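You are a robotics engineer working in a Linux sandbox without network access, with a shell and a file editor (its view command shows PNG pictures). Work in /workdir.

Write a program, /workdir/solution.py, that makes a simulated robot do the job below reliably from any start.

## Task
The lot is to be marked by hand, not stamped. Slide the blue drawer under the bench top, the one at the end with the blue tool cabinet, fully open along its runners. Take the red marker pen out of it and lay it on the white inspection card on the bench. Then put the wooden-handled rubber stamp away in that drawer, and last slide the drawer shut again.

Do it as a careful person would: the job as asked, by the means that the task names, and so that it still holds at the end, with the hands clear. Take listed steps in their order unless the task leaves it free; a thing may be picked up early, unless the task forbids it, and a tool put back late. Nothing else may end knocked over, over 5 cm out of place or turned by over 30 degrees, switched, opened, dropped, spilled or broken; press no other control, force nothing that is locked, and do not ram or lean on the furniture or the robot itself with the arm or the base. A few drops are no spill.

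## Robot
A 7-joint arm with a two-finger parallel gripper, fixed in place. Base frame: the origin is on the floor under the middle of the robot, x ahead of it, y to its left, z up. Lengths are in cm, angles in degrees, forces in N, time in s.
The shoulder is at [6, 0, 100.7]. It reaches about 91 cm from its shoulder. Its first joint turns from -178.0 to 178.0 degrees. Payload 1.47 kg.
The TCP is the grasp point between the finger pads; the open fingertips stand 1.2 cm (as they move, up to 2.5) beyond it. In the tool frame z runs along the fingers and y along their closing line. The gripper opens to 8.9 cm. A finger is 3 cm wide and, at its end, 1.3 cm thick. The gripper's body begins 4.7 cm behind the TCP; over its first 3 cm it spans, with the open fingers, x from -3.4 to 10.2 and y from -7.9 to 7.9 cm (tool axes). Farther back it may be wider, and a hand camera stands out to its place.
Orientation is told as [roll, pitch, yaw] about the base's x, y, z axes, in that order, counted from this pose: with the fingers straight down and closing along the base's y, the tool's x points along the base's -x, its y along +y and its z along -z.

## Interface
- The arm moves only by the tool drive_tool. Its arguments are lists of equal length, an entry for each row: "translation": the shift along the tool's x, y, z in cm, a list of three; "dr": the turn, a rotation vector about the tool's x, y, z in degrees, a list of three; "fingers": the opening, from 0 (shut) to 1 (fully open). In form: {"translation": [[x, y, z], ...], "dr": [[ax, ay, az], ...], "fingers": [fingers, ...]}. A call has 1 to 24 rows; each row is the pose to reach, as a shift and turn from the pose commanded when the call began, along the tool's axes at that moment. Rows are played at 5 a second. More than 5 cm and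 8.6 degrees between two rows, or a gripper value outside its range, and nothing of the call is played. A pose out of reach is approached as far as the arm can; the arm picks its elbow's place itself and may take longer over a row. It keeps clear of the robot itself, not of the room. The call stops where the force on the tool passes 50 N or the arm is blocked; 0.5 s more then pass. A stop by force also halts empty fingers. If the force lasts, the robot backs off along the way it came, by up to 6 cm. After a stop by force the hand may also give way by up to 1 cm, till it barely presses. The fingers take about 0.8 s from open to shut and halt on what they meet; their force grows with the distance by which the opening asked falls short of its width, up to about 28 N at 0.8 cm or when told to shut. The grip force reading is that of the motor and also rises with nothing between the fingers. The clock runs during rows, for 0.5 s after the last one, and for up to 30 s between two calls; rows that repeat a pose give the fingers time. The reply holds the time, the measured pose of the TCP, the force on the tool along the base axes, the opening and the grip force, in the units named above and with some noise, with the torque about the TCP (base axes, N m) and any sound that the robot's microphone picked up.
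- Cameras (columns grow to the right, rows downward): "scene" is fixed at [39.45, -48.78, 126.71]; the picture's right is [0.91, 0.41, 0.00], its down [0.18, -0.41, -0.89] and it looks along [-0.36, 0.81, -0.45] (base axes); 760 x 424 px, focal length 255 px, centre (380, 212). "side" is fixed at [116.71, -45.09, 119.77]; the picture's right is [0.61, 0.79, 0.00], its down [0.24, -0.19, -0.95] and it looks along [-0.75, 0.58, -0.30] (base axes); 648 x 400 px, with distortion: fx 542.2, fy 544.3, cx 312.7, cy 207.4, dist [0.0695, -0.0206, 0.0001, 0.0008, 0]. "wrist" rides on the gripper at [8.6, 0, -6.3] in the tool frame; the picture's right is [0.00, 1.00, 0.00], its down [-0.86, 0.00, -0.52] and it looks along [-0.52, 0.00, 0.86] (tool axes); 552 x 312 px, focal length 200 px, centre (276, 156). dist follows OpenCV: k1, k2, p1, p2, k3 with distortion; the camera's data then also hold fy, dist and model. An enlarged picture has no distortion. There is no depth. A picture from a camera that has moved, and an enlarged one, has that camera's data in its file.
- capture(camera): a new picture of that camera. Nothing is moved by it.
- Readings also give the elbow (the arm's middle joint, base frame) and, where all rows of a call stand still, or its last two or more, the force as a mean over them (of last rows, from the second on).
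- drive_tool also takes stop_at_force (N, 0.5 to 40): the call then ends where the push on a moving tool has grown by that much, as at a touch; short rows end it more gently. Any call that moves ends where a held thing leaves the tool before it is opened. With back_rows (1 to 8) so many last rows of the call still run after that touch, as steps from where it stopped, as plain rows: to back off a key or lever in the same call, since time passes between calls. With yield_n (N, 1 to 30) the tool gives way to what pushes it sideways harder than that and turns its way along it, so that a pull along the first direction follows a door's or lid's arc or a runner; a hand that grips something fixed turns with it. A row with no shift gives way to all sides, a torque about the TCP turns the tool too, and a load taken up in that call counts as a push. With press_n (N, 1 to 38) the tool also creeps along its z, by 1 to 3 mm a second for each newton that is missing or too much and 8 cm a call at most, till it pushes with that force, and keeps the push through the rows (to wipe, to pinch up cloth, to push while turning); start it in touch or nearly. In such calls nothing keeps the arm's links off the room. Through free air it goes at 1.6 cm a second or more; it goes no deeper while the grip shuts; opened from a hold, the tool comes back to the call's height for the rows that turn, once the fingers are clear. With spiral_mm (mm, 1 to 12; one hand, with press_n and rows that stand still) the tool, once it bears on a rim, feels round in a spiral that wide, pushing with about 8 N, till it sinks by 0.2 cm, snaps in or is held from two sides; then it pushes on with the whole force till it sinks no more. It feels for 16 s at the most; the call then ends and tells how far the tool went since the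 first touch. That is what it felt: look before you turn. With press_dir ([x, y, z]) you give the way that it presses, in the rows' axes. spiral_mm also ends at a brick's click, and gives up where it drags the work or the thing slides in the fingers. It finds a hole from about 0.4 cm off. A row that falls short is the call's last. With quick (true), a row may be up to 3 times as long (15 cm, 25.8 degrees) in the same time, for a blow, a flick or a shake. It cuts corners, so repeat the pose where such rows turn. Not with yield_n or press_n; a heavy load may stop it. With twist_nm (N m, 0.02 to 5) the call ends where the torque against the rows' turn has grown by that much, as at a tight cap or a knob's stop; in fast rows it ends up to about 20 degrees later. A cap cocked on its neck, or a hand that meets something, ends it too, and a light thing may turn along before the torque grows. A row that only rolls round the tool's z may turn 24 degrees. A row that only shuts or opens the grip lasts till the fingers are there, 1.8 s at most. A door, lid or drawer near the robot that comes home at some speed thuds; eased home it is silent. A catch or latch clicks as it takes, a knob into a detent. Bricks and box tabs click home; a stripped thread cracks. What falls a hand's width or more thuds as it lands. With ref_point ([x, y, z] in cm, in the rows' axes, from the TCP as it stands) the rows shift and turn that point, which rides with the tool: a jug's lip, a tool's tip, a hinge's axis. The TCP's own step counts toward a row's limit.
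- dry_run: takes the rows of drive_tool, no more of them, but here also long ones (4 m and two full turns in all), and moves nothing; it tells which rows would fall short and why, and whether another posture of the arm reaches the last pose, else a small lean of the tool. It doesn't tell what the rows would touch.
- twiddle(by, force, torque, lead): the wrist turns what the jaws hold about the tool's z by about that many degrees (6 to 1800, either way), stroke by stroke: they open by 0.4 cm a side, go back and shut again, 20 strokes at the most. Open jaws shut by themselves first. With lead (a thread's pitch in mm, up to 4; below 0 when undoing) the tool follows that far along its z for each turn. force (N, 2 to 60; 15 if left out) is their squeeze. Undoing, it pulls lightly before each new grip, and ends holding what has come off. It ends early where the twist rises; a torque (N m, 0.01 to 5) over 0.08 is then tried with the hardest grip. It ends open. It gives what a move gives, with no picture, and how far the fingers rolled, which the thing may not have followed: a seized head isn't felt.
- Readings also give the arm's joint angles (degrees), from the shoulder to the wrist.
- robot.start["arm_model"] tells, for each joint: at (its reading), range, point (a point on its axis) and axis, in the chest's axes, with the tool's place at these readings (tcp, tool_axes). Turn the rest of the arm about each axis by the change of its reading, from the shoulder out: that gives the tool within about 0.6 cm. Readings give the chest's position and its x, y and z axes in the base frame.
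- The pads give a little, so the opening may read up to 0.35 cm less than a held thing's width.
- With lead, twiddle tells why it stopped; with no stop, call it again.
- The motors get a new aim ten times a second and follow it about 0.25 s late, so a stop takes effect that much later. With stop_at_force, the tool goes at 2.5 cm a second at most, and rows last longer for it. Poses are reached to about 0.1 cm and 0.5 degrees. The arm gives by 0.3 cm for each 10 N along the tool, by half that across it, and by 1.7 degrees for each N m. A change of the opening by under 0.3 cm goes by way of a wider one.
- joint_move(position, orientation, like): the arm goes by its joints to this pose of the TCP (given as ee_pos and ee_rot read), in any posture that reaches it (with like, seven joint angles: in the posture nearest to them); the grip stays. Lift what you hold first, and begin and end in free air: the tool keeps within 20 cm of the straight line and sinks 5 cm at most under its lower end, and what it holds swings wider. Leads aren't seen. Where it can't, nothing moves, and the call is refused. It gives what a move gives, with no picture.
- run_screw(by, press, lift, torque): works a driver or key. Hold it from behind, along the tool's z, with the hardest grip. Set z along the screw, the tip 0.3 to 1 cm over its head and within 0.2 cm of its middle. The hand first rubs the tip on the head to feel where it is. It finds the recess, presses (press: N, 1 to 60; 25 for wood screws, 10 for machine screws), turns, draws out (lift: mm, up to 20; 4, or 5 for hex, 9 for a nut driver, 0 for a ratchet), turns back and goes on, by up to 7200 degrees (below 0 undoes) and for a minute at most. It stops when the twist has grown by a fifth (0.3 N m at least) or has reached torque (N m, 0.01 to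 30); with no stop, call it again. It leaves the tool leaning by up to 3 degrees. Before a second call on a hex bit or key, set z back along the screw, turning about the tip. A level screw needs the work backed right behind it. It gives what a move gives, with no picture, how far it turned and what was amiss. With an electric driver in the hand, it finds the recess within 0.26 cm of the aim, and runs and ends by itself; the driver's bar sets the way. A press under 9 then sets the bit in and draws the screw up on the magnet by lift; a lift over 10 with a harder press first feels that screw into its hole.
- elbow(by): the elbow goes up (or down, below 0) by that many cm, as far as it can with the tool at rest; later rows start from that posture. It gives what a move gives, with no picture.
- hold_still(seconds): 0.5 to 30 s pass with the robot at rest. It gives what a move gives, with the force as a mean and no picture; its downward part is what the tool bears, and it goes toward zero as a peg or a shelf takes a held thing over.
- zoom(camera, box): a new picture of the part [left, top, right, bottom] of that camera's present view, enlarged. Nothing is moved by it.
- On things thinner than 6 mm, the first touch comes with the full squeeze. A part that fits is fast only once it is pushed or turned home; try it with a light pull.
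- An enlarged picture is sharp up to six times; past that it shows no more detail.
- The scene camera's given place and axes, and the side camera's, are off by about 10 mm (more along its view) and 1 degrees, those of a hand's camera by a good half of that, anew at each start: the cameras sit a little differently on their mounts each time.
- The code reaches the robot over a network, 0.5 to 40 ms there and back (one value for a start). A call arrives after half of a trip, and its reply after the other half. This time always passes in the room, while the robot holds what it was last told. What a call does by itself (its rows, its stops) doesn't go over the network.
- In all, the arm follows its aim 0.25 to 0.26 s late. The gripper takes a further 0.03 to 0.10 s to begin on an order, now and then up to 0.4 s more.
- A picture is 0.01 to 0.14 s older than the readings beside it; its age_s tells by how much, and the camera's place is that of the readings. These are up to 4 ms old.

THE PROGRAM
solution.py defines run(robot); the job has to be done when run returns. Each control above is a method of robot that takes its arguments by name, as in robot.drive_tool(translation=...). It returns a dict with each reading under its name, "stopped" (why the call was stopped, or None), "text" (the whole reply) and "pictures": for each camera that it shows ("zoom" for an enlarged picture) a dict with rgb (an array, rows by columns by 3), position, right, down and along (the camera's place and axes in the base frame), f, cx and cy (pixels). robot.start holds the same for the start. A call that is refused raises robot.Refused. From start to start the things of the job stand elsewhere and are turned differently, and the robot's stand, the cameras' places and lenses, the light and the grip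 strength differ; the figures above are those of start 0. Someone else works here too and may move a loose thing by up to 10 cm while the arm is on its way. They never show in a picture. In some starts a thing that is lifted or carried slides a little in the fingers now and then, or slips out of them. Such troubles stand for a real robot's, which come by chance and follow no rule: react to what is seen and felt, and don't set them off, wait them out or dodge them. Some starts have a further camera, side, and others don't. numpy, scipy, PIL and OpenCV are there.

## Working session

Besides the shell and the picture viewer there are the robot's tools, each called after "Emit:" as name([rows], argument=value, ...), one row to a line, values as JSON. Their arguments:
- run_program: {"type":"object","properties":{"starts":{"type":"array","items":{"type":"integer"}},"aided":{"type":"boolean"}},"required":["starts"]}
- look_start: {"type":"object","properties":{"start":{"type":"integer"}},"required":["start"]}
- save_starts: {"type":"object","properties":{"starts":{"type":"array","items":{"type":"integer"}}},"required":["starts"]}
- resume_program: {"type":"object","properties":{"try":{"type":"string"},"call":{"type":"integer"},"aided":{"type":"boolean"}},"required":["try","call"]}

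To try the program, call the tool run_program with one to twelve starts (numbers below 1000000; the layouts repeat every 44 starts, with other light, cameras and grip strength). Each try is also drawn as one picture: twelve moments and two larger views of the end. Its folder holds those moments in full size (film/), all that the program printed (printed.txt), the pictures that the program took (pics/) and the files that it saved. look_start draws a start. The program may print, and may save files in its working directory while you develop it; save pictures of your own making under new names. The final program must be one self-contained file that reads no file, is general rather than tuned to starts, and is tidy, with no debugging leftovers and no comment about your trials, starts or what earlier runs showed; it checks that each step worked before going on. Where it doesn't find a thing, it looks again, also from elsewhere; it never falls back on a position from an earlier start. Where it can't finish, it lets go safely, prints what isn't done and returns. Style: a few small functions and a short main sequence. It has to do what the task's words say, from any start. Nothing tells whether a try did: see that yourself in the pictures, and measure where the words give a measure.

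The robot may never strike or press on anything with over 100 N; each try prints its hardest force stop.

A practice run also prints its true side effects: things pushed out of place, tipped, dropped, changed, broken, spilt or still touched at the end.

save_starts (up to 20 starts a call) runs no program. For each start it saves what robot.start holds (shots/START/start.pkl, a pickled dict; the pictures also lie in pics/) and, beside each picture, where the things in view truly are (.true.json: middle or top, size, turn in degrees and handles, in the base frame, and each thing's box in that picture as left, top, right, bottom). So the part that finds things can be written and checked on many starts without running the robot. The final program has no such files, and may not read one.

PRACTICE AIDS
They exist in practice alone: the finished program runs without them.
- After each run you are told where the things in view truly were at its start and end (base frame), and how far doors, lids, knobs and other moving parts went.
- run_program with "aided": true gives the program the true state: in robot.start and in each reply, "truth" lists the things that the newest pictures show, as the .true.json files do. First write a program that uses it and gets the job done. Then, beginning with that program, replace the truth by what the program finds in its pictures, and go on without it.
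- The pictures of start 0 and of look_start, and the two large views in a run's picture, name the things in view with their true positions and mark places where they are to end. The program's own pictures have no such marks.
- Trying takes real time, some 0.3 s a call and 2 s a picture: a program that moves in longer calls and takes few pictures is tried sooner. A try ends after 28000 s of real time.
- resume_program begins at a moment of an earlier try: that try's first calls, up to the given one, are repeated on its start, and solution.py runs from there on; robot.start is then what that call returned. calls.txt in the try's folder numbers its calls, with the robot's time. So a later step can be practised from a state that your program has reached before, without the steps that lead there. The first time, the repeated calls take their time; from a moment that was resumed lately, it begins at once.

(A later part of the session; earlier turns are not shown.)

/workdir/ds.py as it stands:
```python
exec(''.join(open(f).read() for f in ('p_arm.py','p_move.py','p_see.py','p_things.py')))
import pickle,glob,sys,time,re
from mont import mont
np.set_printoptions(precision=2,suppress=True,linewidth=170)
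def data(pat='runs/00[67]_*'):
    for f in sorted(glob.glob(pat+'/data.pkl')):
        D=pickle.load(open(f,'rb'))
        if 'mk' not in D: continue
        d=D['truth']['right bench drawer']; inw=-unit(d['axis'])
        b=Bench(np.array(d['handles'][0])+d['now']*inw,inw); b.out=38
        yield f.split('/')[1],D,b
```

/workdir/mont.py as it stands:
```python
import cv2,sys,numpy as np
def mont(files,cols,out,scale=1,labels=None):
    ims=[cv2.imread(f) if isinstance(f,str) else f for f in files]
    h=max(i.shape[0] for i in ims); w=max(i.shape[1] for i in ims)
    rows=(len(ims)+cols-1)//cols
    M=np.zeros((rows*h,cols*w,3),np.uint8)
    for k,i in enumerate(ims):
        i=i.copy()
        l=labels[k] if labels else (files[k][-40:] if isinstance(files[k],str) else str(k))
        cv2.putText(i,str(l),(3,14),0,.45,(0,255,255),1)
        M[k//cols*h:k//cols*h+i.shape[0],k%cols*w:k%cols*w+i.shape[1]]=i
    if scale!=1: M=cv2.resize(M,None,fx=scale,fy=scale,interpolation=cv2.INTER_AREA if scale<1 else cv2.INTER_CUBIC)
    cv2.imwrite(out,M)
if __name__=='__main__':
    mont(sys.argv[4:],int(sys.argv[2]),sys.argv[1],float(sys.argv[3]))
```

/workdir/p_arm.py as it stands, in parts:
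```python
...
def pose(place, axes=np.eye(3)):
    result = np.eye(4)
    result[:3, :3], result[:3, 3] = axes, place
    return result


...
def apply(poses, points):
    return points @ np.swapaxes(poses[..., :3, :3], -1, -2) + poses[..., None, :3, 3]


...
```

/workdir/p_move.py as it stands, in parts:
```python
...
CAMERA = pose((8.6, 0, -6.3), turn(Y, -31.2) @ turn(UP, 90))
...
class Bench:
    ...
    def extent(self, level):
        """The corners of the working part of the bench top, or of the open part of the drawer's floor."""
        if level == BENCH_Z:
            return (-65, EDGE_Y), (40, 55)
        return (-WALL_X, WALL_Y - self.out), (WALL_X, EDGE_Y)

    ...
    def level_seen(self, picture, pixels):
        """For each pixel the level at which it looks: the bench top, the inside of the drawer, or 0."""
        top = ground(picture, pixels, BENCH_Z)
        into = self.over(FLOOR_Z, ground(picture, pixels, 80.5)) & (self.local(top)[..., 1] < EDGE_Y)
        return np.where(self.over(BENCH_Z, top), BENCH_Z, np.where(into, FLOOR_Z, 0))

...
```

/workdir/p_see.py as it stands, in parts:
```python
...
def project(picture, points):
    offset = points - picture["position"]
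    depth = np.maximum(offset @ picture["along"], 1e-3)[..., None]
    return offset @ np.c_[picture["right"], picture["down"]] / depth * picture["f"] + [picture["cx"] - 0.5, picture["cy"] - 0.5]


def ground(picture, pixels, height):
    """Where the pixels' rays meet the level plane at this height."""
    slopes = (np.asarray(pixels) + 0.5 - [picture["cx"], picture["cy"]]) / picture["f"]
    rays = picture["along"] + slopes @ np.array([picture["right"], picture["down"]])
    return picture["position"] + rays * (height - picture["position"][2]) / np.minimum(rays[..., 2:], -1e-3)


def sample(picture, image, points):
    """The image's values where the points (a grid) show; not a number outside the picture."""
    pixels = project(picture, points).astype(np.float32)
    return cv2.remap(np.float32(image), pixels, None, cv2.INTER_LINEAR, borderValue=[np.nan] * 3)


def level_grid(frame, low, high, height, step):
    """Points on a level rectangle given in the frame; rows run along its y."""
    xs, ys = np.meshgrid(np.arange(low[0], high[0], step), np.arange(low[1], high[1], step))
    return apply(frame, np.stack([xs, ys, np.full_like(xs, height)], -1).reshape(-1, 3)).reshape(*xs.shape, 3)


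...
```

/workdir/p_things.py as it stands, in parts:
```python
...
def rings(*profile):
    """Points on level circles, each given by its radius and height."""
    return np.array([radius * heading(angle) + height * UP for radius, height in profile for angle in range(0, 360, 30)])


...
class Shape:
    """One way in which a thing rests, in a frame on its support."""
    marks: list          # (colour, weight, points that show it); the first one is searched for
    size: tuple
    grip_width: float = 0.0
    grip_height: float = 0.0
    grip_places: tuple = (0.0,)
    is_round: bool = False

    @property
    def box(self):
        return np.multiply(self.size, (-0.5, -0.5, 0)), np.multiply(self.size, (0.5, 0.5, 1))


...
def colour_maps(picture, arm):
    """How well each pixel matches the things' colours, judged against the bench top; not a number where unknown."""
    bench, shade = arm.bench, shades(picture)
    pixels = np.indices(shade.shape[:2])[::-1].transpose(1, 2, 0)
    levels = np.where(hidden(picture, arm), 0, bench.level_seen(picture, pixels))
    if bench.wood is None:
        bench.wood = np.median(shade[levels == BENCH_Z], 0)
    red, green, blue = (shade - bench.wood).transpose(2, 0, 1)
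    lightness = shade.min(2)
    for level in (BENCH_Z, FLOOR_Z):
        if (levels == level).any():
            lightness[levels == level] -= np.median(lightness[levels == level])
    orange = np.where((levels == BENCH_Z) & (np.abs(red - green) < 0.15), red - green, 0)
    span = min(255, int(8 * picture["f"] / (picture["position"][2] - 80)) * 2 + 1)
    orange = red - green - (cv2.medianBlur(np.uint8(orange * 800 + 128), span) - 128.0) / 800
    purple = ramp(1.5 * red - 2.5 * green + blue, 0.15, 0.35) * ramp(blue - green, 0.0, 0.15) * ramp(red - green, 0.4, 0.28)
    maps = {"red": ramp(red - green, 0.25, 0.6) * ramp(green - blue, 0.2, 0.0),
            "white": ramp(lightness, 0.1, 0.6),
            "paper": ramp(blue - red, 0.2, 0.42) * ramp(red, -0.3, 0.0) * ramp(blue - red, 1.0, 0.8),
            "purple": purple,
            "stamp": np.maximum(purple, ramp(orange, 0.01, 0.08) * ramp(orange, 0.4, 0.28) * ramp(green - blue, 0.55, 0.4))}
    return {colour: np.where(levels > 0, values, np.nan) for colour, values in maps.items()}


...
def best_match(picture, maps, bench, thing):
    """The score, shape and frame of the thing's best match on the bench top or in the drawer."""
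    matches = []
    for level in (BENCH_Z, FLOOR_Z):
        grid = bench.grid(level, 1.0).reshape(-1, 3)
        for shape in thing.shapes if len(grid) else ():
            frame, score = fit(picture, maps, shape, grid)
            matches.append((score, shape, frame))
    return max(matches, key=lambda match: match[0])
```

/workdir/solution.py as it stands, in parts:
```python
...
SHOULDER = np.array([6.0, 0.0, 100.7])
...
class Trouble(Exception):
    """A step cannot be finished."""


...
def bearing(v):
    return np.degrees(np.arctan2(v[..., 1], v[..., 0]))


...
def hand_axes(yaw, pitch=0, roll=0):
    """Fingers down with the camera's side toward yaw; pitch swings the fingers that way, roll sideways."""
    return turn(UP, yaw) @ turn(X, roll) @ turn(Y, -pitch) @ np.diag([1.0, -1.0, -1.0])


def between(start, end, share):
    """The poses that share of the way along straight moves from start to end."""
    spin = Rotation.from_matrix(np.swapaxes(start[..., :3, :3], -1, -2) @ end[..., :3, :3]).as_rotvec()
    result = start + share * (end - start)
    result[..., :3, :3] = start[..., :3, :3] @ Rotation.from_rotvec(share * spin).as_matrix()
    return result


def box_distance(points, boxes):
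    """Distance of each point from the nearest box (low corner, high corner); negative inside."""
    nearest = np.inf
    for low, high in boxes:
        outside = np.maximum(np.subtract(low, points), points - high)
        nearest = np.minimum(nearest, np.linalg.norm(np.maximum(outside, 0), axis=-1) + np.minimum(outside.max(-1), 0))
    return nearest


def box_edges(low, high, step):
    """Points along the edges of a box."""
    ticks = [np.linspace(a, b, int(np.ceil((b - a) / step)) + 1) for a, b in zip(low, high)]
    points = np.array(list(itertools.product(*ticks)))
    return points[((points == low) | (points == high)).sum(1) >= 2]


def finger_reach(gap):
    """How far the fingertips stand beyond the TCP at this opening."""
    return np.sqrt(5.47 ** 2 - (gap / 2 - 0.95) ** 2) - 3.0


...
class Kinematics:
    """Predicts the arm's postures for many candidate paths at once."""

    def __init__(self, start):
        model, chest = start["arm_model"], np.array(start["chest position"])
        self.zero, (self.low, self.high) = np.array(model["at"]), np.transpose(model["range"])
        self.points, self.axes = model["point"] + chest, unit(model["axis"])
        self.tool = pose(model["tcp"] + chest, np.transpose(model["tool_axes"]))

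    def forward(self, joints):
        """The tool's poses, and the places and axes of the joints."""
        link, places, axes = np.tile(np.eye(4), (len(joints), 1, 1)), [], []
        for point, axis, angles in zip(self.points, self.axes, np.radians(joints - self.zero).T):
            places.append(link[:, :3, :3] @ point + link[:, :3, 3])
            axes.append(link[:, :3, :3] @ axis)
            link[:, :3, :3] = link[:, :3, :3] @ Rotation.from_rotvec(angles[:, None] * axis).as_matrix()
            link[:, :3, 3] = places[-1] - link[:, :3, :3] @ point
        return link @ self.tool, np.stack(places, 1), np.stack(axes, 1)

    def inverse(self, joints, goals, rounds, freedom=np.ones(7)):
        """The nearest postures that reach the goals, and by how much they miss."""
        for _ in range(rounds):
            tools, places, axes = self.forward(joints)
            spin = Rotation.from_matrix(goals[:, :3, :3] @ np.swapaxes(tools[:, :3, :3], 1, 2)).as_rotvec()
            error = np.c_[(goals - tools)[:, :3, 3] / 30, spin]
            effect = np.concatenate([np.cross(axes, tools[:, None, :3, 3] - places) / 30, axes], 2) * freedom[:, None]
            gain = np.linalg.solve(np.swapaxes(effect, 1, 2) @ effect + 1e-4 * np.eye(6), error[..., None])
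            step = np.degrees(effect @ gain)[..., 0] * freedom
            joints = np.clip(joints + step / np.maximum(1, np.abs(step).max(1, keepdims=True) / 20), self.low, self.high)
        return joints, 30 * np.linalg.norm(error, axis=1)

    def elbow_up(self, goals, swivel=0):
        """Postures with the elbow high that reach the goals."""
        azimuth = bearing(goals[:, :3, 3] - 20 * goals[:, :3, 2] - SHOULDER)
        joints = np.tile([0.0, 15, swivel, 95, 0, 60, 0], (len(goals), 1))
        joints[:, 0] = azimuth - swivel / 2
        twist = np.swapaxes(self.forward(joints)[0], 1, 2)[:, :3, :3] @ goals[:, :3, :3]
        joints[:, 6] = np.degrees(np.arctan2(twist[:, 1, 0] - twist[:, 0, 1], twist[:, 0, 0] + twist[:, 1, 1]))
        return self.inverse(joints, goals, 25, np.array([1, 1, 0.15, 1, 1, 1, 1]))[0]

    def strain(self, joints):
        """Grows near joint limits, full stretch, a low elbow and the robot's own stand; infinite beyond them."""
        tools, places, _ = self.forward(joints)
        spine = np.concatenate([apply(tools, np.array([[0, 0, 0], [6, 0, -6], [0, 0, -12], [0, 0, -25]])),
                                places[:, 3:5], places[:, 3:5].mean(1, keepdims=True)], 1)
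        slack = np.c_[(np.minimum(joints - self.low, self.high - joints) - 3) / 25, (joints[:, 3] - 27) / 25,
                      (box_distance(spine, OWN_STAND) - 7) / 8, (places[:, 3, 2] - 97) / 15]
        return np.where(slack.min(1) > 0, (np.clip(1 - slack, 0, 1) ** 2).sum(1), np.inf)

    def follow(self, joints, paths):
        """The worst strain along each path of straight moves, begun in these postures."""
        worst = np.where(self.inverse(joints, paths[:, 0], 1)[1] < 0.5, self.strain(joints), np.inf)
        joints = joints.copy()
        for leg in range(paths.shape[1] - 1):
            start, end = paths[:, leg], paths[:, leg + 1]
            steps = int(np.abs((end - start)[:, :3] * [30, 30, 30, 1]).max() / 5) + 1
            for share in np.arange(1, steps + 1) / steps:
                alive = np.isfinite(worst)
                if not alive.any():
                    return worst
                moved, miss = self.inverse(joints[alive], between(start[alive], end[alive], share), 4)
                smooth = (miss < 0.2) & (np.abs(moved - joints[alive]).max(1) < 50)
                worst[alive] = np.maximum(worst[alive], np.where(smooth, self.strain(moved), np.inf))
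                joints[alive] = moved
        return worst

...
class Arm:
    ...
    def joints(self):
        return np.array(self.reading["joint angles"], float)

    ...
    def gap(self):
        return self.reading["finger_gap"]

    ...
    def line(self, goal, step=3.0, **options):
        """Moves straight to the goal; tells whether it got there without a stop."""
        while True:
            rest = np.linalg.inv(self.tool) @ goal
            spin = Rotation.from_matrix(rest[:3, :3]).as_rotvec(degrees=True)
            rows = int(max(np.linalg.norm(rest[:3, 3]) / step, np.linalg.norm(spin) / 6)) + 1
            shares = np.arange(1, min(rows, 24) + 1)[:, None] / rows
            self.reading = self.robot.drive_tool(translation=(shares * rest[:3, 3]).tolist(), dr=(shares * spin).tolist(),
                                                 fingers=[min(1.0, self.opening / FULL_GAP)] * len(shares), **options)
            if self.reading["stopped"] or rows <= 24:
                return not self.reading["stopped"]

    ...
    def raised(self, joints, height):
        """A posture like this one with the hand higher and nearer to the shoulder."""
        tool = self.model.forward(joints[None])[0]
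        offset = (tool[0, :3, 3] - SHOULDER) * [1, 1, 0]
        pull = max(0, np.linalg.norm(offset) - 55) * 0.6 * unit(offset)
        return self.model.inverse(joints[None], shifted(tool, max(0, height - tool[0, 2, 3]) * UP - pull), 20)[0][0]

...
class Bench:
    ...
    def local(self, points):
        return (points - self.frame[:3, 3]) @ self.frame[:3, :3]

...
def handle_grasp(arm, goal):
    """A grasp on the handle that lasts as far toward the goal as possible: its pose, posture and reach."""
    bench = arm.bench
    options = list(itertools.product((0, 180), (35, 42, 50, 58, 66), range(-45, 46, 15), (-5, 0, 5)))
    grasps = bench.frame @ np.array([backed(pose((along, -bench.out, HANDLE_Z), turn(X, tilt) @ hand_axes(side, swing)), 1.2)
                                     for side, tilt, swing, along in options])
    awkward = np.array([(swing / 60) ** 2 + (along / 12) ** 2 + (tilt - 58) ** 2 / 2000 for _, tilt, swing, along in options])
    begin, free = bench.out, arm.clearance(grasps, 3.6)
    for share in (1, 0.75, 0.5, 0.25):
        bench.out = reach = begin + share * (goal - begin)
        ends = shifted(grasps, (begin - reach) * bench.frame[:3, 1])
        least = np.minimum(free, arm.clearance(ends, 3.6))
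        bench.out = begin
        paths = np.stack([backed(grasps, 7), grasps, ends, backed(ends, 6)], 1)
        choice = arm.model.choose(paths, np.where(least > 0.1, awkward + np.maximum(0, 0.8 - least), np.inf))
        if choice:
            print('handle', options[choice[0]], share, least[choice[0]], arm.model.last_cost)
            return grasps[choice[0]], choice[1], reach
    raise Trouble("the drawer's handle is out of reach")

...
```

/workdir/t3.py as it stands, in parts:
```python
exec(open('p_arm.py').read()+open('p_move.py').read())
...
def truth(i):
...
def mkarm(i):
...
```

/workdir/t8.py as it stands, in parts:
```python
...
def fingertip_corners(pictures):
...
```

View /workdir/v/a.png

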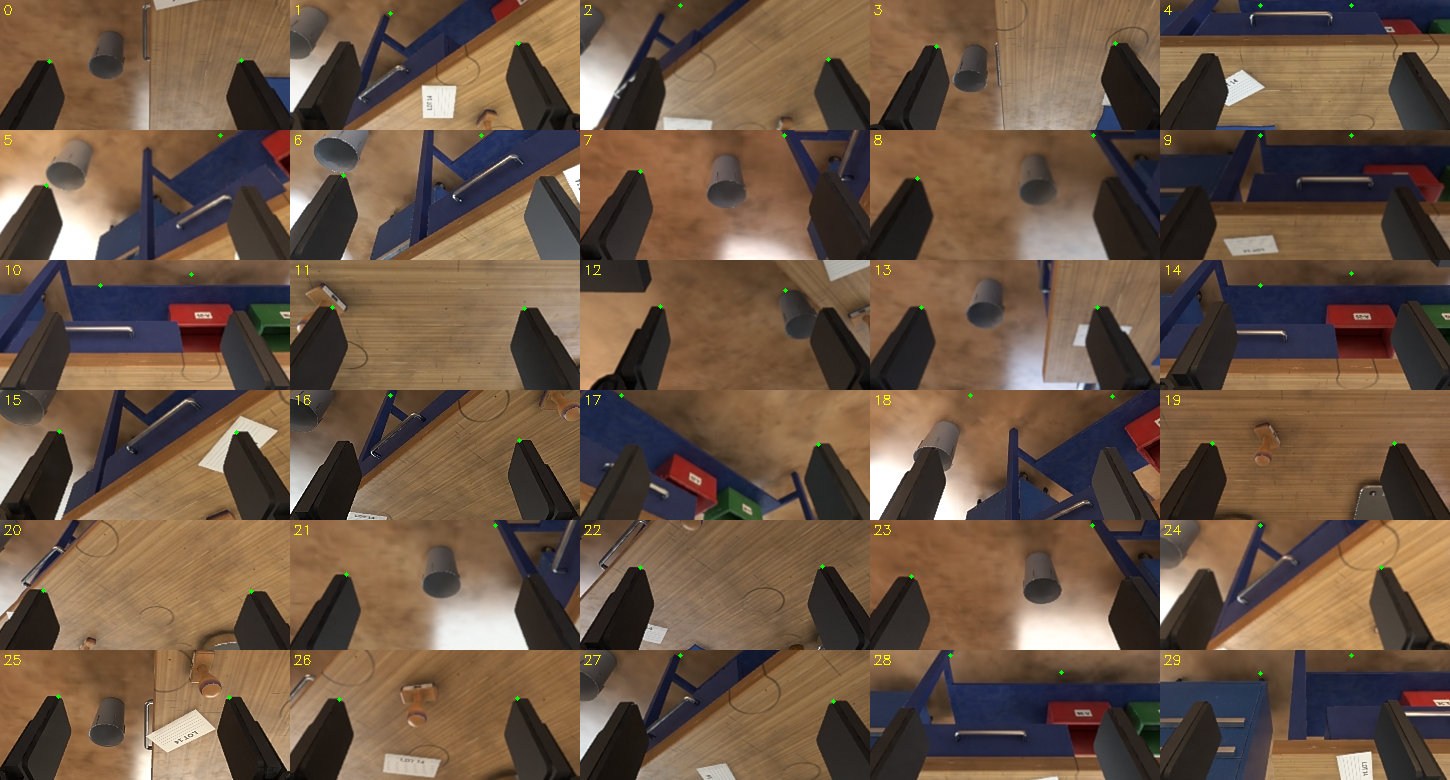

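```bash
cd /workdir && cat > t9.py <<'E'
exec(open('ds.py').read())
def cam(p): return pose(p['position'],np.c_[p['right'],p['down'],p['along']])
def fixed(p,x):
    C=cam(p)@pose(x[:3],Rotation.from_rotvec(x[3:],degrees=True).as_matrix())
    return dict(p,position=C[:3,3],right=C[:3,0],down=C[:3,1],along=C[:3,2])
def handeye(pics,b):
    F=[]; sift=cv2.SIFT_create(contrastThreshold=.005)
    g=level_grid(b.frame,(-70,2),(40,42),85,.15)
    for p in pics:
        im=sample(p,p['rgb'].mean(2),g); m=cv2.erode(np.uint8(~np.isnan(im)),np.ones((9,9)))
        k,d=sift.detectAndCompute(np.uint8(np.nan_to_num(im)),m)
        if len(k)>10:
            xy=np.array([q.pt for q in k]); P=apply(b.frame,np.c_[xy*.15+[-70,2],np.full(len(xy),85)]); F.append((p,P,project(p,P),d))
    M=[]
    for (p,P,u,d),(q,Q,v,e) in itertools.combinations(F,2):
        m=cv2.BFMatcher().knnMatch(d,e,2,mask=np.uint8(np.linalg.norm(P[:,None]-Q,axis=2)<4))
        m=np.array([(a[0].queryIdx,a[0].trainIdx) for a in m if len(a)==2 and a[0].distance<.7*a[1].distance and a[0].distance<250])
        if len(m)>5: M.append((p,q,u[m[:,0]],v[m[:,1]]))
    res=lambda x:np.concatenate([(ground(fixed(p,x),u,85)-ground(fixed(q,x),v,85))[:,:2].ravel() for p,q,u,v in M])
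    x=np.zeros(6)
    for s in (1,.3,.1): x=optimize.least_squares(res,x,loss='cauchy',f_scale=s).x
    return x,(abs(res(x))<.2).sum()//2,len(res(x))//2
if __name__=='__main__':
  exec(open('t8.py').read().split('ims=[]')[0].split('\n',1)[1])
  for n,D,b in data():
    x,k,N=handeye([D[k] for k in ('start','top','b0','b1','in','h0') if k in D],b)
    p=fixed(D['start'],x); T=cam(D['start'])@np.linalg.inv(CAMERA); c=fingertip_corners([p])
    s=(c+.5-[276,156])/200; r=(p['along']+s@np.array([p['right'],p['down']]))@T[:3,:3]; o=(p['position']-T[:3,3])@T[:3,:3]
    m=D['truth']['marker pen']['centre']; 
    print('%-12s'%n,x,k,N,(o+r*((1.5-o[0])/r[:,:1]))[:,1:].ravel())
E
python3 t9.py
```

```text
006_start12  [-0.88  0.17 -1.79  0.71  0.19 -0.64] 1955 2517 [-4.59  0.81  3.03  2.44]
006_start29  [ 0.4   0.03 -0.25  0.26  0.39  0.14] 672 780 [-2.3   3.43  3.7   5.55]
006_start9   [ 0.34 -0.04  0.55 -0.03  0.48 -0.25] 483 544 [-2.55  5.53  3.48  5.58]
007_start0   [ 0.11 -0.37  0.43 -0.29 -0.08  0.25] 3524 3955 [-4.5   0.99  4.62  1.  ]
007_start1   [ 0.03  0.17 -0.93 -0.44  0.39 -0.43] 2440 2784 [-2.9   3.88  4.63  1.03]
007_start10  [ 0.03 -0.14 -0.44  0.05  0.13  0.2 ] 1240 1359 [-2.76  3.39  3.12  4.59]
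007_start11  [ 0.25  0.21  0.55 -0.2   0.04 -0.28] 3618 3972 [-4.64  1.12  4.46  1.11]
007_start13  [ 0.49  0.19 -0.44 -0.01 -0.14  0.36] 2425 2832 [-4.44  0.97  4.63  0.9 ]
007_start2   [-0.75 -0.53 -0.53 -0.33 -0.38 -0.15] 1243 1469 [-4.27  6.33  4.53  0.97]
007_start3   [-0.51  0.27 -0.29 -0.1   0.39  0.77] 3345 3630 [-4.51  0.99  4.63  1.01]
007_start4   [-0.27  0.05  0.25  0.31  0.3   0.44] 2621 3102 [-3.28  5.58  2.88  5.49]
007_start5   [ 0.22 -0.1   0.57 -0.01 -0.59 -0.12] 586 693 [-4.57  1.07  5.04  5.69]
007_start6   [-0.11  0.42  0.7  -0.09 -0.54 -0.4 ] 1393 1780 [-4.47  1.    2.58  4.68]
007_start7   [-0.3   0.51 -0.04  0.05  0.02 -0.2 ] 1929 2174 [-4.55  1.02  3.51  4.56]
007_start8   [ 0.35  0.33  0.22  0.39 -0.61  0.47] 553 642 [-4.56  0.99  5.25  4.93]
```

```bash
cd /workdir
cat p_probe.py | head -40; python3 - <<'E'
exec(open('t3.py').read().split("if __name__")[0])
a=mkarm(0); m=a.model
print(m.low,m.high,m.zero); print(apply(np.linalg.inv(m.tool),m.points))
for j4 in (27,32,40,60,140,150):
    t,p,_=m.forward(np.array([[0,30,0,j4,0,40,0.]])); print(j4,np.linalg.norm(p[0,5]-p[0,1]),p[0,1])
import collections
L=[]
for i in range(44):
    a=mkarm(i); T=truth(i); b=a.bench
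    L.append((i,int(round(bearing(b.inward))),*b.local(SHOULDER)[:2].round().astype(int),*[int(np.linalg.norm((np.array(T[k]['centre'])-SHOULDER)[:2])) if k in T else 0 for k in ('inspection card','rubber stamp')],T['right bench drawer']['now']))
print(' '.join('%d:%d(%d,%d)c%d,s%d,%g'%l for l in L))
E
```

```text
def run(robot):
    np.set_printoptions(precision=2,suppress=True,linewidth=160)
    arm=Arm(robot); b=arm.bench=Bench(np.array([62,31.6,74.5]),Y); b.out=38; arm.opening=0
    def go(p,R): arm.travel(arm.model.choose(pose(p,R)[None,None],[0])[1]); arm.line(pose(p,R))
    def tr(tag):
        T={t['name']:t for t in robot.capture(camera='wrist')['truth']}
        print(tag,[(T[n]['centre'],T[n]['yaw'],T[n]['tilt']) for n in ('marker pen','pen') if n in T],arm.tool[:3,3],arm.reading['ft_force'],arm.reading['stopped']); return T['marker pen']
    def at(tip,R): return backed(pose(tip,R),finger_reach(0))
    R=hand_axes(90,-10)
    go([50,4,88],R)
    for along,drag in ((0,[0,2,0]),(0,[3,0,0]),(4,[0,2,0]),(0,[2,2,0])):
        m=tr('before'); c=np.array(m['centre'])+along*heading(m['yaw'])
        arm.line(at(c+[0,-.5,4],R)); arm.line(at(c+[0,-.5,0],R),.5,stop_at_force=2); tr('touch')
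        arm.line(shifted(arm.tool,drag),.3,press_n=3); tr('dragged')
        arm.line(shifted(arm.tool,4*UP),1); arm.line(shifted(arm.tool,6*UP)); tr('after')
[-175. -116. -175.   -3. -175.  -95. -175.] [175. 118. 175. 181. 175. 178. 175.] [  49.3   -9.4    0.1   98.8    0.    90.7 -130.5]
[[ 27.4 -32.   13.2]
 [ 27.4 -32.   13.2]
 [ 30.5 -35.7 -15.7]
 [ 27.1 -31.7 -16.5]
 [  4.9  -5.8 -24.7]
 [  4.9  -5.8 -24.7]
 [ -0.   -0.  -15. ]]
27 64.83623286933137 [  6.    0.  100.7]
32 64.67490029970514 [  6.    0.  100.7]
40 64.16267914529892 [  6.    0.  100.7]
60 61.53364635493627 [  6.    0.  100.7]
140 34.16601287598905 [  6.    0.  100.7]
150 29.30193235915623 [  6.    0.  100.7]
0:90(-56,-32)c52,s57,0 1:45(-58,-47)c68,s76,0 2:45(-68,-37)c80,s81,0 3:90(-56,-32)c85,s74,0 4:0(-52,-36)c83,s69,0 5:45(-58,-27)c64,s58,0 6:45(-58,-27)c51,s62,0 7:90(-51,-47)c84,s63,0 8:90(-51,-37)c79,s66,0 9:0(23,-61)c74,s83,0 10:0(-67,-31)c79,s86,0 11:0(-52,-36)c81,s60,0 12:135(-53,-41)c69,s75,0 13:90(-51,-37)c84,s66,0 14:0(-57,-31)c84,s70,0 15:45(-53,-32)c56,s79,0 16:45(-48,-37)c86,s48,0 17:-45(44,-57)c75,s85,0 18:45(-63,-42)c67,s81,0 19:0(-62,-36)c81,s59,0 20:45(-58,-37)c79,s89,0 21:90(-51,-42)c83,s61,0 22:45(-48,-37)c79,s46,0 23:90(-56,-42)c72,s68,0 24:45(-48,-47)c86,s75,0 25:90(-51,-37)c58,s50,0 26:45(-63,-32)c79,s57,0 27:45(-58,-37)c78,s88,0 28:0(-57,-41)c66,s77,0 29:0(8,-66)c73,s86,0 30:90(-46,-42)c79,s59,0 31:45(-53,-32)c70,s82,0 32:135(-53,-41)c76,s55,0 33:0(43,-51)c64,s85,0 34:90(-51,-37)c85,s59,0 35:0(-57,-41)c79,s85,0 36:45(-48,-37)c81,s66,0 37:0(-57,-31)c80,s76,0 38:45(-53,-32)c79,s53,0 39:90(-71,-37)c85,s64,0 40:0(-57,-31)c77,s61,0 41:45(-48,-37)c79,s68,0 42:0(-52,-36)c85,s62,0 43:90(-56,-42)c73,s63,0
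```

```bash
cd /workdir && cat > main.py <<'E'
"""Opens the bench drawer, lays the marker on the card, puts the stamp away and shuts the drawer.

Lengths are in cm and angles in degrees. A pose or frame is a 4x4 matrix in the base frame.
"""
import itertools
from dataclasses import dataclass

import cv2
import numpy as np
from scipy import ndimage, optimize, spatial
from scipy.spatial.transform import Rotation

X, Y, UP = np.eye(3)

# The robot.
FINGERS_DOWN = np.diag([-1.0, 1.0, -1.0])
FULL_GAP = 8.85
SHOULDER = np.array([6.0, 0.0, 100.7])
OWN_STAND = [((-14, -11, 0), (17, 20, 74)), ((0, -6, 0), (12, 6, 108)), ((-12, 11, 0), (-5, 19, 160))]

# The bench's build: heights, and distances from the middle of the drawer's handle.
BENCH_Z, HANDLE_Z, FLOOR_Z = 85.0, 74.5, 69.4
EDGE_Y, WALL_Y, WALL_X = 1.4, 5.75, 22.4
RUNNER_LENGTH, BAR_WIDTH, BAR_OPENING = 38.0, 1.2, 3.6


class Trouble(Exception):
    """A step cannot be finished."""


# ---------------------------------------------------------------- geometry

def unit(v):
    return np.asarray(v, float) / np.linalg.norm(v, axis=-1, keepdims=True)


def heading(degrees):
    return np.array([np.cos(np.radians(degrees)), np.sin(np.radians(degrees)), 0.0])


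def bearing(v):
    return np.degrees(np.arctan2(v[..., 1], v[..., 0]))


def ramp(values, zero, one):
    return np.clip((values - zero) / (one - zero), 0, 1)


def turn(axis, degrees):
    return Rotation.from_rotvec(unit(axis) * degrees, degrees=True).as_matrix()


def pose(place, axes=np.eye(3)):
    result = np.eye(4)
    result[:3, :3], result[:3, 3] = axes, place
    return result


def shifted(poses, by):
    result = np.array(poses)
    result[..., :3, 3] += by
    return result


def backed(tools, distance):
    """The tool poses drawn back along the fingers."""
    return shifted(tools, -distance * tools[..., :3, 2])


def pad_upward(tools):
    """The steepest way up in the plane of the finger pads."""
    return unit(UP - tools[..., 2, 1:2] * tools[..., :3, 1])


def withdrawn(tools, distance):
    """The tool poses drawn up and back, so that the fingers slide off what lies between them."""
    return shifted(tools, distance * unit(pad_upward(tools) - 0.55 * tools[..., :3, 2]))


def at_least(poses, height):
    return shifted(poses, np.maximum(0, height - poses[..., 2, 3:]) * UP)


def apply(poses, points):
    return points @ np.swapaxes(poses[..., :3, :3], -1, -2) + poses[..., None, :3, 3]


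def spin_between(start, end):
    return Rotation.from_matrix(np.swapaxes(start[..., :3, :3], -1, -2) @ end[..., :3, :3]).as_rotvec(degrees=True)


def apart(start, end):
    """How far two poses differ, with six degrees counting as a centimetre."""
    return np.linalg.norm((end - start)[..., :3, 3], axis=-1) + np.linalg.norm(spin_between(start, end), axis=-1) / 6


def between(start, end, share):
    """The poses that share of the way along straight moves from start to end."""
    result = start + share * (end - start)
    result[..., :3, :3] = start[..., :3, :3] @ Rotation.from_rotvec(share * spin_between(start, end), degrees=True).as_matrix()
    return result


def dots(xs, ys, zs):
    return np.array(list(itertools.product(xs, ys, zs)), float)


def box_edges(low, high, step):
    """Points along the edges of a box."""
    points = dots(*[np.linspace(a, b, int(np.ceil((b - a) / step)) + 1) for a, b in zip(low, high)])
    return points[((points == low) | (points == high)).sum(1) >= 2]


def box_distance(points, boxes):
    """Distance of each point from the nearest box (low corner, high corner); negative inside."""
    nearest, columns = np.inf, np.moveaxis(points, -1, 0).astype(np.float32)
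    for box in boxes:
        x, y, z = (np.maximum(low - column, column - high) for column, low, high in zip(columns, *box))
        outside = np.sqrt(np.maximum(x, 0) ** 2 + np.maximum(y, 0) ** 2 + np.maximum(z, 0) ** 2)
        nearest = np.minimum(nearest, outside + np.minimum(np.maximum(np.maximum(x, y), z), 0))
    return nearest


# ---------------------------------------------------------------- the hand and the arm

CAMERA = pose((8.6, 0, -6.3), turn(Y, -31.2) @ turn(UP, 90))


def hand_axes(yaw, pitch=0, roll=0):
    """Fingers down with the camera's side toward yaw; pitch swings the fingers that way, roll sideways."""
    return turn(UP, yaw) @ turn(X, roll) @ turn(Y, -pitch) @ np.diag([1.0, -1.0, -1.0])


def finger_reach(gap):
    """How far the fingertips stand beyond the TCP at this opening."""
    return np.sqrt(5.47 ** 2 - (gap / 2 - 0.95) ** 2) - 3.0


def fingertips(gap):
    return dots((-1.5, 0, 1.5), (-gap / 2 - 1.35, -gap / 2, gap / 2, gap / 2 + 1.35), [finger_reach(gap)])


def hand_outline(gap):
    """Points on the hand behind its fingertips: fingers, links, body, camera and wrist, in the tool frame."""
    tip, link = finger_reach(gap), min(7.9, gap / 2 + 4.0)
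    parts = [((-1.5, gap / 2, tip - 4), (1.5, gap / 2 + 1.35, tip - 2.2), 3), ((-1.2, 0, -8), (1.2, link, tip - 4.2), 3),
             ((-3.4, 0, -9), (3.4, 4.0, -4.7), 3.5), ((-3.4, 0, -15), (3.4, 5.6, -9), 3.5),
             ((7, 0, -8), (10.2, 1.6, -4.7), 4), ((-4, 0, -27), (4, 4, -15), 4)]
    half = np.concatenate([box_edges(*part) for part in parts])
    return np.concatenate([half, half[half[:, 1] > 0] * [1, -1, 1]])


class Kinematics:
    """Predicts the arm's postures for many candidate paths at once."""

    def __init__(self, start):
        model, chest = start["arm_model"], np.array(start["chest position"])
        self.zero, (self.low, self.high) = np.array(model["at"]), np.transpose(model["range"])
        self.points, self.axes = model["point"] + chest, unit(model["axis"])
        self.tool = pose(model["tcp"] + chest, np.transpose(model["tool_axes"]))

    def forward(self, joints):
        """The tool's poses, and the places and axes of the joints."""
        link, places, axes = np.tile(np.eye(4), (len(joints), 1, 1)), [], []
        for point, axis, angles in zip(self.points, self.axes, np.radians(joints - self.zero).T):
            places.append(link[:, :3, :3] @ point + link[:, :3, 3])
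            axes.append(link[:, :3, :3] @ axis)
            link[:, :3, :3] = link[:, :3, :3] @ Rotation.from_rotvec(angles[:, None] * axis).as_matrix()
            link[:, :3, 3] = places[-1] - link[:, :3, :3] @ point
        return link @ self.tool, np.stack(places, 1), np.stack(axes, 1)

    def inverse(self, joints, goals, rounds, freedom=np.ones(7)):
        """The nearest postures that reach the goals, and by how much they miss."""
        for _ in range(rounds):
            tools, places, axes = self.forward(joints)
            spin = Rotation.from_matrix(goals[:, :3, :3] @ np.swapaxes(tools[:, :3, :3], 1, 2)).as_rotvec()
            error = np.c_[(goals - tools)[:, :3, 3] / 30, spin]
            effect = np.concatenate([np.cross(axes, tools[:, None, :3, 3] - places) / 30, axes], 2) * freedom[:, None]
            gain = np.linalg.solve(np.swapaxes(effect, 1, 2) @ effect + 1e-4 * np.eye(6), error[..., None])
            step = np.degrees(effect @ gain)[..., 0] * freedom
            joints = np.clip(joints + step / np.maximum(1, np.abs(step).max(1, keepdims=True) / 20), self.low, self.high)
        return joints, 30 * np.linalg.norm(error, axis=1)

    def elbow_up(self, goals, swivel):
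        """Postures with the elbow high that reach the goals."""
        joints = np.tile([0.0, 15, swivel, 95, 0, 60, 0], (len(goals), 1))
        joints[:, 0] = bearing(backed(goals, 20)[:, :3, 3] - SHOULDER) - swivel / 2
        twist = np.swapaxes(self.forward(joints)[0], 1, 2)[:, :3, :3] @ goals[:, :3, :3]
        joints[:, 6] = np.degrees(np.arctan2(twist[:, 1, 0] - twist[:, 0, 1], twist[:, 0, 0] + twist[:, 1, 1]))
        return self.inverse(joints, goals, 25, np.array([1, 1, 0.15, 1, 1, 1, 1]))[0]

    def strain(self, joints):
        """Grows near joint limits, full stretch, a low elbow and the robot's own stand; infinite beyond them."""
        tools, places, _ = self.forward(joints)
        spine = np.concatenate([apply(tools, np.array([[0, 0, 0], [6, 0, -6], [0, 0, -12], [0, 0, -25]])),
                                places[:, 3:5], places[:, 3:5].mean(1, keepdims=True)], 1)
        slack = np.c_[(np.minimum(joints - self.low, self.high - joints) - 3) / 25, (joints[:, 3] - 27) / 25,
                      (box_distance(spine, OWN_STAND) - 7) / 8, (places[:, 3, 2] - 97) / 15]
        return np.where(slack.min(1) > 0, (np.clip(1 - slack, 0, 1) ** 2).sum(1), np.inf)

    def follow(self, joints, paths):
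        """The worst strain along each path of straight moves, begun in these postures."""
        joints, miss = self.inverse(joints, paths[:, 0], 3)
        worst = np.where(miss < 0.2, self.strain(joints), np.inf)
        for leg in range(paths.shape[1] - 1):
            start, end = paths[:, leg], paths[:, leg + 1]
            steps = int(apart(start, end).max() / 6) + 1
            for share in np.arange(1, steps + 1) / steps:
                alive = np.isfinite(worst)
                if not alive.any():
                    return worst
                moved, miss = self.inverse(joints[alive], between(start[alive], end[alive], share), 4)
                smooth = (miss < 0.2) & (np.abs(moved - joints[alive]).max(1) < 50)
                worst[alive] = np.maximum(worst[alive], np.where(smooth, self.strain(moved), np.inf))
                joints[alive] = moved
        return worst

    def choose(self, paths, costs, joints=None):
        """The cost, index and first posture of the best path; with joints, every path begins in that posture."""
        usable, best = np.flatnonzero(np.isfinite(costs)), (np.inf, None, None)
        for swivel in () if not len(usable) else (0, -45, 45) if joints is None else (0,):
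            begin = self.elbow_up(paths[usable, 0], swivel) if joints is None else np.tile(joints, (len(usable), 1))
            totals = self.follow(begin, paths[usable]) + costs[usable] + abs(swivel) / 150
            if totals.min() < best[0]:
                best = (totals.min(), usable[totals.argmin()], begin[totals.argmin()])
        return best


class Arm:
    """The robot with its latest readings, what it holds and what is known of the bench."""

    def __init__(self, robot):
        self.robot, self.reading = robot, robot.start
        self.model = Kinematics(robot.start)
        self.opening = FULL_GAP
        self.mount_error = np.zeros(6)
        self.load = np.zeros((0, 3))
        self.bench = None

    @property
    def tool(self):
        spin = Rotation.from_euler("xyz", self.reading["ee_rot"], degrees=True).as_matrix()
        return pose(self.reading["ee_pos"], spin @ FINGERS_DOWN)

    @property
    def joints(self):
        return np.array(self.reading["joint angles"], float)

    @property
    def gap(self):
        return self.reading["finger_gap"]

    def photo(self):
        return corrected(self.robot.capture(camera="wrist")["pictures"]["wrist"], self.mount_error)

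    def close_up(self, picture, point, zoom):
        """An enlarged picture of the part of the present one that shows the point."""
        size = np.array(picture["rgb"].shape[1::-1])
        half = size / 2 / zoom
        middle = np.clip(project(picture, point), half, size - half)
        reply = self.robot.zoom(camera="wrist", box=np.r_[middle - half, middle + half].tolist())
        return corrected(reply["pictures"]["zoom"], self.mount_error, picture)

    def clearance(self, tools, gap, load=np.zeros((0, 3)), besides=None):
        """How far the hand and its load stay from the furniture and the things on it, in each pose."""
        points = apply(tools, np.r_[hand_outline(gap), load])
        return (self.bench.distance(points, besides) if self.bench else points[..., 2] - 99).min(-1)

    def line(self, goal, step=3.0, **options):
        """Moves straight to the goal; tells whether it got there without a stop."""
        while True:
            rest, spin = (np.linalg.inv(self.tool) @ goal)[:3, 3], spin_between(self.tool, goal)
            rows = int(max(np.linalg.norm(rest) / step, np.linalg.norm(spin) / 6)) + 1
            shares = np.arange(1, min(rows, 24) + 1)[:, None] / rows
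            before = self.tool
            self.reading = self.robot.drive_tool(translation=(shares * rest).tolist(), dr=(shares * spin).tolist(),
                                                 fingers=[self.opening / FULL_GAP] * len(shares), **options)
            if self.reading["stopped"] or rows <= 24 or apart(before, self.tool) < 1:
                return rows <= 24 and not self.reading["stopped"]

    def fingers(self, opening, **options):
        self.opening = opening
        self.reading = self.robot.drive_tool(translation=[[0, 0, 0]] * 2, dr=[[0, 0, 0]] * 2,
                                             fingers=[opening / FULL_GAP] * 2, **options)

    def raised(self, joints, height):
        """A posture like this one with the hand higher and nearer to the shoulder."""
        tool = self.model.forward(joints[None])[0]
        offset = (tool[0, :3, 3] - SHOULDER) * [1, 1, 0]
        pull = max(0, np.linalg.norm(offset) - 55) * 0.6 * unit(offset)
        return self.model.inverse(joints[None], shifted(at_least(tool, height), -pull), 20)[0][0]

    def routes(self, joints):
        """Chains of postures that lead to this one, the clearest first."""
        routes = [[self.joints, joints]]
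        for height in (100, 110, 120):
            leave, arrive = self.raised(self.joints, height), self.raised(joints, height)
            routes += [[self.joints, *via, joints] for via in ([leave], [arrive], [leave, arrive])]

        def tightness(route):
            way = np.concatenate([np.linspace(a, b, 20) for a, b in zip(route, route[1:])])
            free = self.clearance(self.model.forward(way)[0], self.opening)
            return max(0, min(7, free[0] - 0.5, free[-1] - 0.5) - free.min()) + 3 * np.isinf(self.model.strain(way)).mean()

        return sorted(routes, key=tightness)

    def travel(self, joints):
        """Goes to a posture by the joints; tells whether it got there."""
        for attempt in range(3):
            route = self.routes(joints)[attempt]
            try:
                for start, end in zip(route, route[1:]):
                    for posture in np.linspace(start, end, int(np.abs((end - start)[:6]).max() / 45) + 2)[1:]:
                        tool = self.model.forward(posture[None])[0][0]
                        angles = Rotation.from_matrix(tool[:3, :3] @ FINGERS_DOWN).as_euler("xyz", degrees=True)
                        self.reading = self.robot.joint_move(position=tool[:3, 3].tolist(), orientation=angles.tolist(),
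                                                             like=posture.tolist())
                        if self.reading["stopped"]:
                            raise Trouble("the arm met something on its way")
                return True
            except self.robot.Refused:
                continue
        return False

    def view(self, eye, target, wide):
        """Brings the hand camera to the eye, or near it, with the target in its picture and wide running across it."""
        tools, costs = [], []
        for pull, spin in itertools.product((0, 0.1, 0.2, 0.35, 0.5), range(0, 360, 20)):
            place = eye + pull * (SHOULDER - eye) * [1, 1, 0]
            along = unit(target - place)
            right = turn(along, spin) @ unit(np.cross(along, UP + 1e-3 * X))
            tools.append(pose(place, np.c_[right, np.cross(along, right), along] @ turn(X, -8)) @ np.linalg.inv(CAMERA))
            costs.append(8 * pull + 1.5 - 1.5 * (right @ wide) ** 2 + apart(self.tool, tools[-1]) / 150)
        tools = np.array(tools)
        _, _, joints = self.model.choose(tools[:, None], np.where(self.clearance(tools, self.opening) > 4, costs, np.inf))
        return joints is not None and self.travel(joints)


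# ---------------------------------------------------------------- pictures

def corrected(picture, error, whole=None):
    """The picture with its camera shifted and turned by the error of its mount."""
    camera = pose(picture["position"], np.c_[picture["right"], picture["down"], picture["along"]])
    mount = camera if whole is None else whole["mount"]
    camera = mount @ pose(error[:3], Rotation.from_rotvec(error[3:], degrees=True).as_matrix()) @ np.linalg.inv(mount) @ camera
    return dict(picture, mount=mount, position=camera[:3, 3], right=camera[:3, 0], down=camera[:3, 1], along=camera[:3, 2])


def project(picture, points):
    offset = points - picture["position"]
    depth = np.maximum(offset @ picture["along"], 1e-3)[..., None]
    return offset @ np.c_[picture["right"], picture["down"]] / depth * picture["f"] + [picture["cx"] - 0.5, picture["cy"] - 0.5]


def ground(picture, pixels, height):
    """Where the pixels' rays meet the level plane at this height."""
    slopes = (np.asarray(pixels) + 0.5 - [picture["cx"], picture["cy"]]) / picture["f"]
    rays = picture["along"] + slopes @ np.array([picture["right"], picture["down"]])
    return picture["position"] + rays * (height - picture["position"][2]) / np.minimum(rays[..., 2:], -1e-3)


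def sample(picture, image, points):
    """The image's values where the points show; not a number outside the picture."""
    pixels = np.clip(project(picture, points), -9, 9999).astype(np.float32)
    return cv2.remap(np.float32(image), np.array(pixels, ndmin=3), None, cv2.INTER_LINEAR,
                     borderValue=np.nan).reshape(points.shape[:-1])


def blueness(picture):
    red, _, blue = np.float32(picture["rgb"]).transpose(2, 0, 1)
    return (blue - red) / (blue + red + 8)


# ---------------------------------------------------------------- the bench

class Bench:
    """The bench's frame (x to the right, y into it, from under the shut drawer's handle) and what is on it."""

    def __init__(self, handle, inward):
        self.set_frame(handle, inward)
        self.out = 0.0
        self.wood = None
        self.things = []
        self.clutter = {BENCH_Z: np.zeros((1, 3)), FLOOR_Z: np.zeros((1, 3))}

    def set_frame(self, handle, inward):
        self.right, self.inward = np.cross(inward, UP), inward
        self.frame = pose(handle * [1, 1, 0], np.c_[self.right, inward, UP])

    def point(self, x, y, z):
        return self.frame[:3] @ [x, y, z, 1]

    def local(self, points):
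        return (points - self.frame[:3, 3]) @ self.frame[:3, :3]

    def grid(self, low, high, height, step):
        """Points on a level rectangle; rows run along the bench."""
        xs, ys = np.meshgrid(np.arange(low[0], high[0], step), np.arange(low[1], high[1], step))
        return xs[..., None] * self.right + ys[..., None] * self.inward + self.point(0, 0, height)

    def extent(self, level):
        """The corners of the working part of the bench top, or of the open part of the drawer's floor."""
        return ((-56, EDGE_Y), (40, 55)) if level == BENCH_Z else ((-WALL_X, WALL_Y - self.out), (WALL_X, EDGE_Y))

    def over(self, level, points):
        (low, high), flat = self.extent(level), self.local(points)[..., :2]
        return ((flat > low) & (flat < high)).all(-1)

    def level_seen(self, picture):
        """For each pixel the level at which it looks: the bench top, the inside of the drawer, or 0."""
        pixels = np.indices(picture["rgb"].shape[:2])[::-1].transpose(1, 2, 0)
        top = ground(picture, pixels, BENCH_Z)
        into = self.over(FLOOR_Z, ground(picture, pixels, 80.5)) & (self.local(top)[..., 1] < EDGE_Y)
        return np.where(self.over(BENCH_Z, top), BENCH_Z, np.where(into, FLOOR_Z, 0))

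    def distance(self, points, besides=None):
        """Distance from the bench, its surroundings and the drawer; from tall loose things it counts half."""
        wall = WALL_Y - self.out
        solids = [((-150, EDGE_Y, 80.5), (42, 80, BENCH_Z)), ((-150, 52, 80), (42, 80, 110)), ((45, -5, 0), (130, 80, 100)),
                  ((-150, 25, 80), (-65, 80, 102)), ((-24, wall - 2.75, 65), (24, wall - 0.65, 80.5)),
                  ((-23, wall - 2, 65), (23, wall, 79)), ((-23, wall, 65), (23, 50, FLOOR_Z)),
                  ((-24, wall, 65), (-WALL_X, 50, 79)), ((WALL_X, wall, 65), (24, 50, 79))]
        nearest = box_distance(self.local(points), solids)
        for thing in self.things:
            if thing is not besides and thing.shape and thing.shape.size[2] > 3 and thing.level == BENCH_Z:
                nearest = np.minimum(nearest, thing.distance(points) / 2)
        return nearest

    def room(self, level, points, besides):
        """Level distance of the points from whatever else lies on that level."""
        others = self.clutter[level][besides.distance(self.clutter[level]) > 0.8]
        return spatial.cKDTree(others[:, :2]).query(points[..., :2])[0]


def bench_inward(pictures):
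    """The level direction into the bench, square to its edges and grain, and how clearly it stands out."""
    ends, lengths = [], []
    for picture in pictures:
        lines = cv2.createLineSegmentDetector().detect(cv2.cvtColor(picture["rgb"], cv2.COLOR_RGB2GRAY))[0]
        lines = np.zeros((0, 2, 2)) if lines is None else lines.reshape(-1, 2, 2)
        ends.append(ground(picture, lines, BENCH_Z))
        lengths.append(np.linalg.norm(lines[:, 1] - lines[:, 0], axis=1))
    ends, lengths = np.concatenate(ends), np.concatenate(lengths)
    angles, middles = bearing(ends[:, 1] - ends[:, 0]), ends.mean(1) - SHOULDER
    tried = np.arange(0, 180, 0.05)
    votes = np.exp(-((angles - tried[:, None] + 90) % 180 - 90) ** 2 / 2) * lengths ** 1.5 * (np.linalg.norm(middles, axis=1) < 130)
    totals = votes.sum(1)
    best = totals.argmax()
    inward = heading(tried[best] + 90)
    rival = totals[np.abs((tried - tried[best] + 90) % 180 - 90) > 10].max()
    return inward * (1 if votes[best] @ middles @ inward > 0 else -1), totals[best] / (rival + 1)


def find_handles(picture, inward):
    """The middles of short bright bars on a blue front with the wooden top above them."""
    ahead = Bench(picture["position"], inward)
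    grid, blue = ahead.grid((-90, 8), (90, 100), HANDLE_Z, 0.2), blueness(picture)

    def strip(x, y, z, length):
        return cv2.blur(np.nan_to_num(sample(picture, blue, grid + ahead.frame[:3, :3] @ [x, y, z])), (length * 5, 1))

    front = np.min([strip(-5, 3, 1.5, 8), strip(5, 3, 1.5, 8), strip(-14, 0, 0, 4), strip(14, 0, 0, 4), strip(0, 0, -2, 16)], 0)
    others = np.max([strip(-6, 0, 0, 6), strip(0, 0, 0, 6), strip(6, 0, 0, 6), strip(0, EDGE_Y, 8.5, 40)], 0)
    score = np.where(front > 0.1, front - others, 0)
    return grid[(score == ndimage.maximum_filter(score, 75)) & (score > 0.05)]


def grain_marks(picture, bench):
    """Marks in the wood of the bench top: their places, pixels and descriptions."""
    grid = bench.grid((-70, 3), (38, 42), BENCH_Z, 0.15)
    flat = sample(picture, picture["rgb"].mean(2), grid)
    marks, looks = cv2.SIFT_create(1500, contrastThreshold=0.005).detectAndCompute(
        np.uint8(np.nan_to_num(flat)), cv2.erode(np.uint8(np.isfinite(flat)), np.ones((9, 9))))
    places = grid[0, 0] + 0.15 * np.reshape([mark.pt for mark in marks], (-1, 2)) @ [bench.right, bench.inward]
    return places, project(picture, places), looks


def mount_error(pictures, bench):
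    """The shift and turn of the hand camera that makes the bench top agree in all pictures, and its uncertainty."""
    marked = [(picture, *grain_marks(picture, bench)) for picture in pictures]
    pairs = []
    for (one, places, pixels, looks), (other, places2, pixels2, looks2) in itertools.combinations(marked, 2):
        if min(len(places), len(places2)) > 10:
            found = cv2.BFMatcher().knnMatch(looks, looks2, 2, mask=np.uint8(spatial.distance.cdist(places, places2) < 4))
            same = np.array([(match[0].queryIdx, match[0].trainIdx) for match in found
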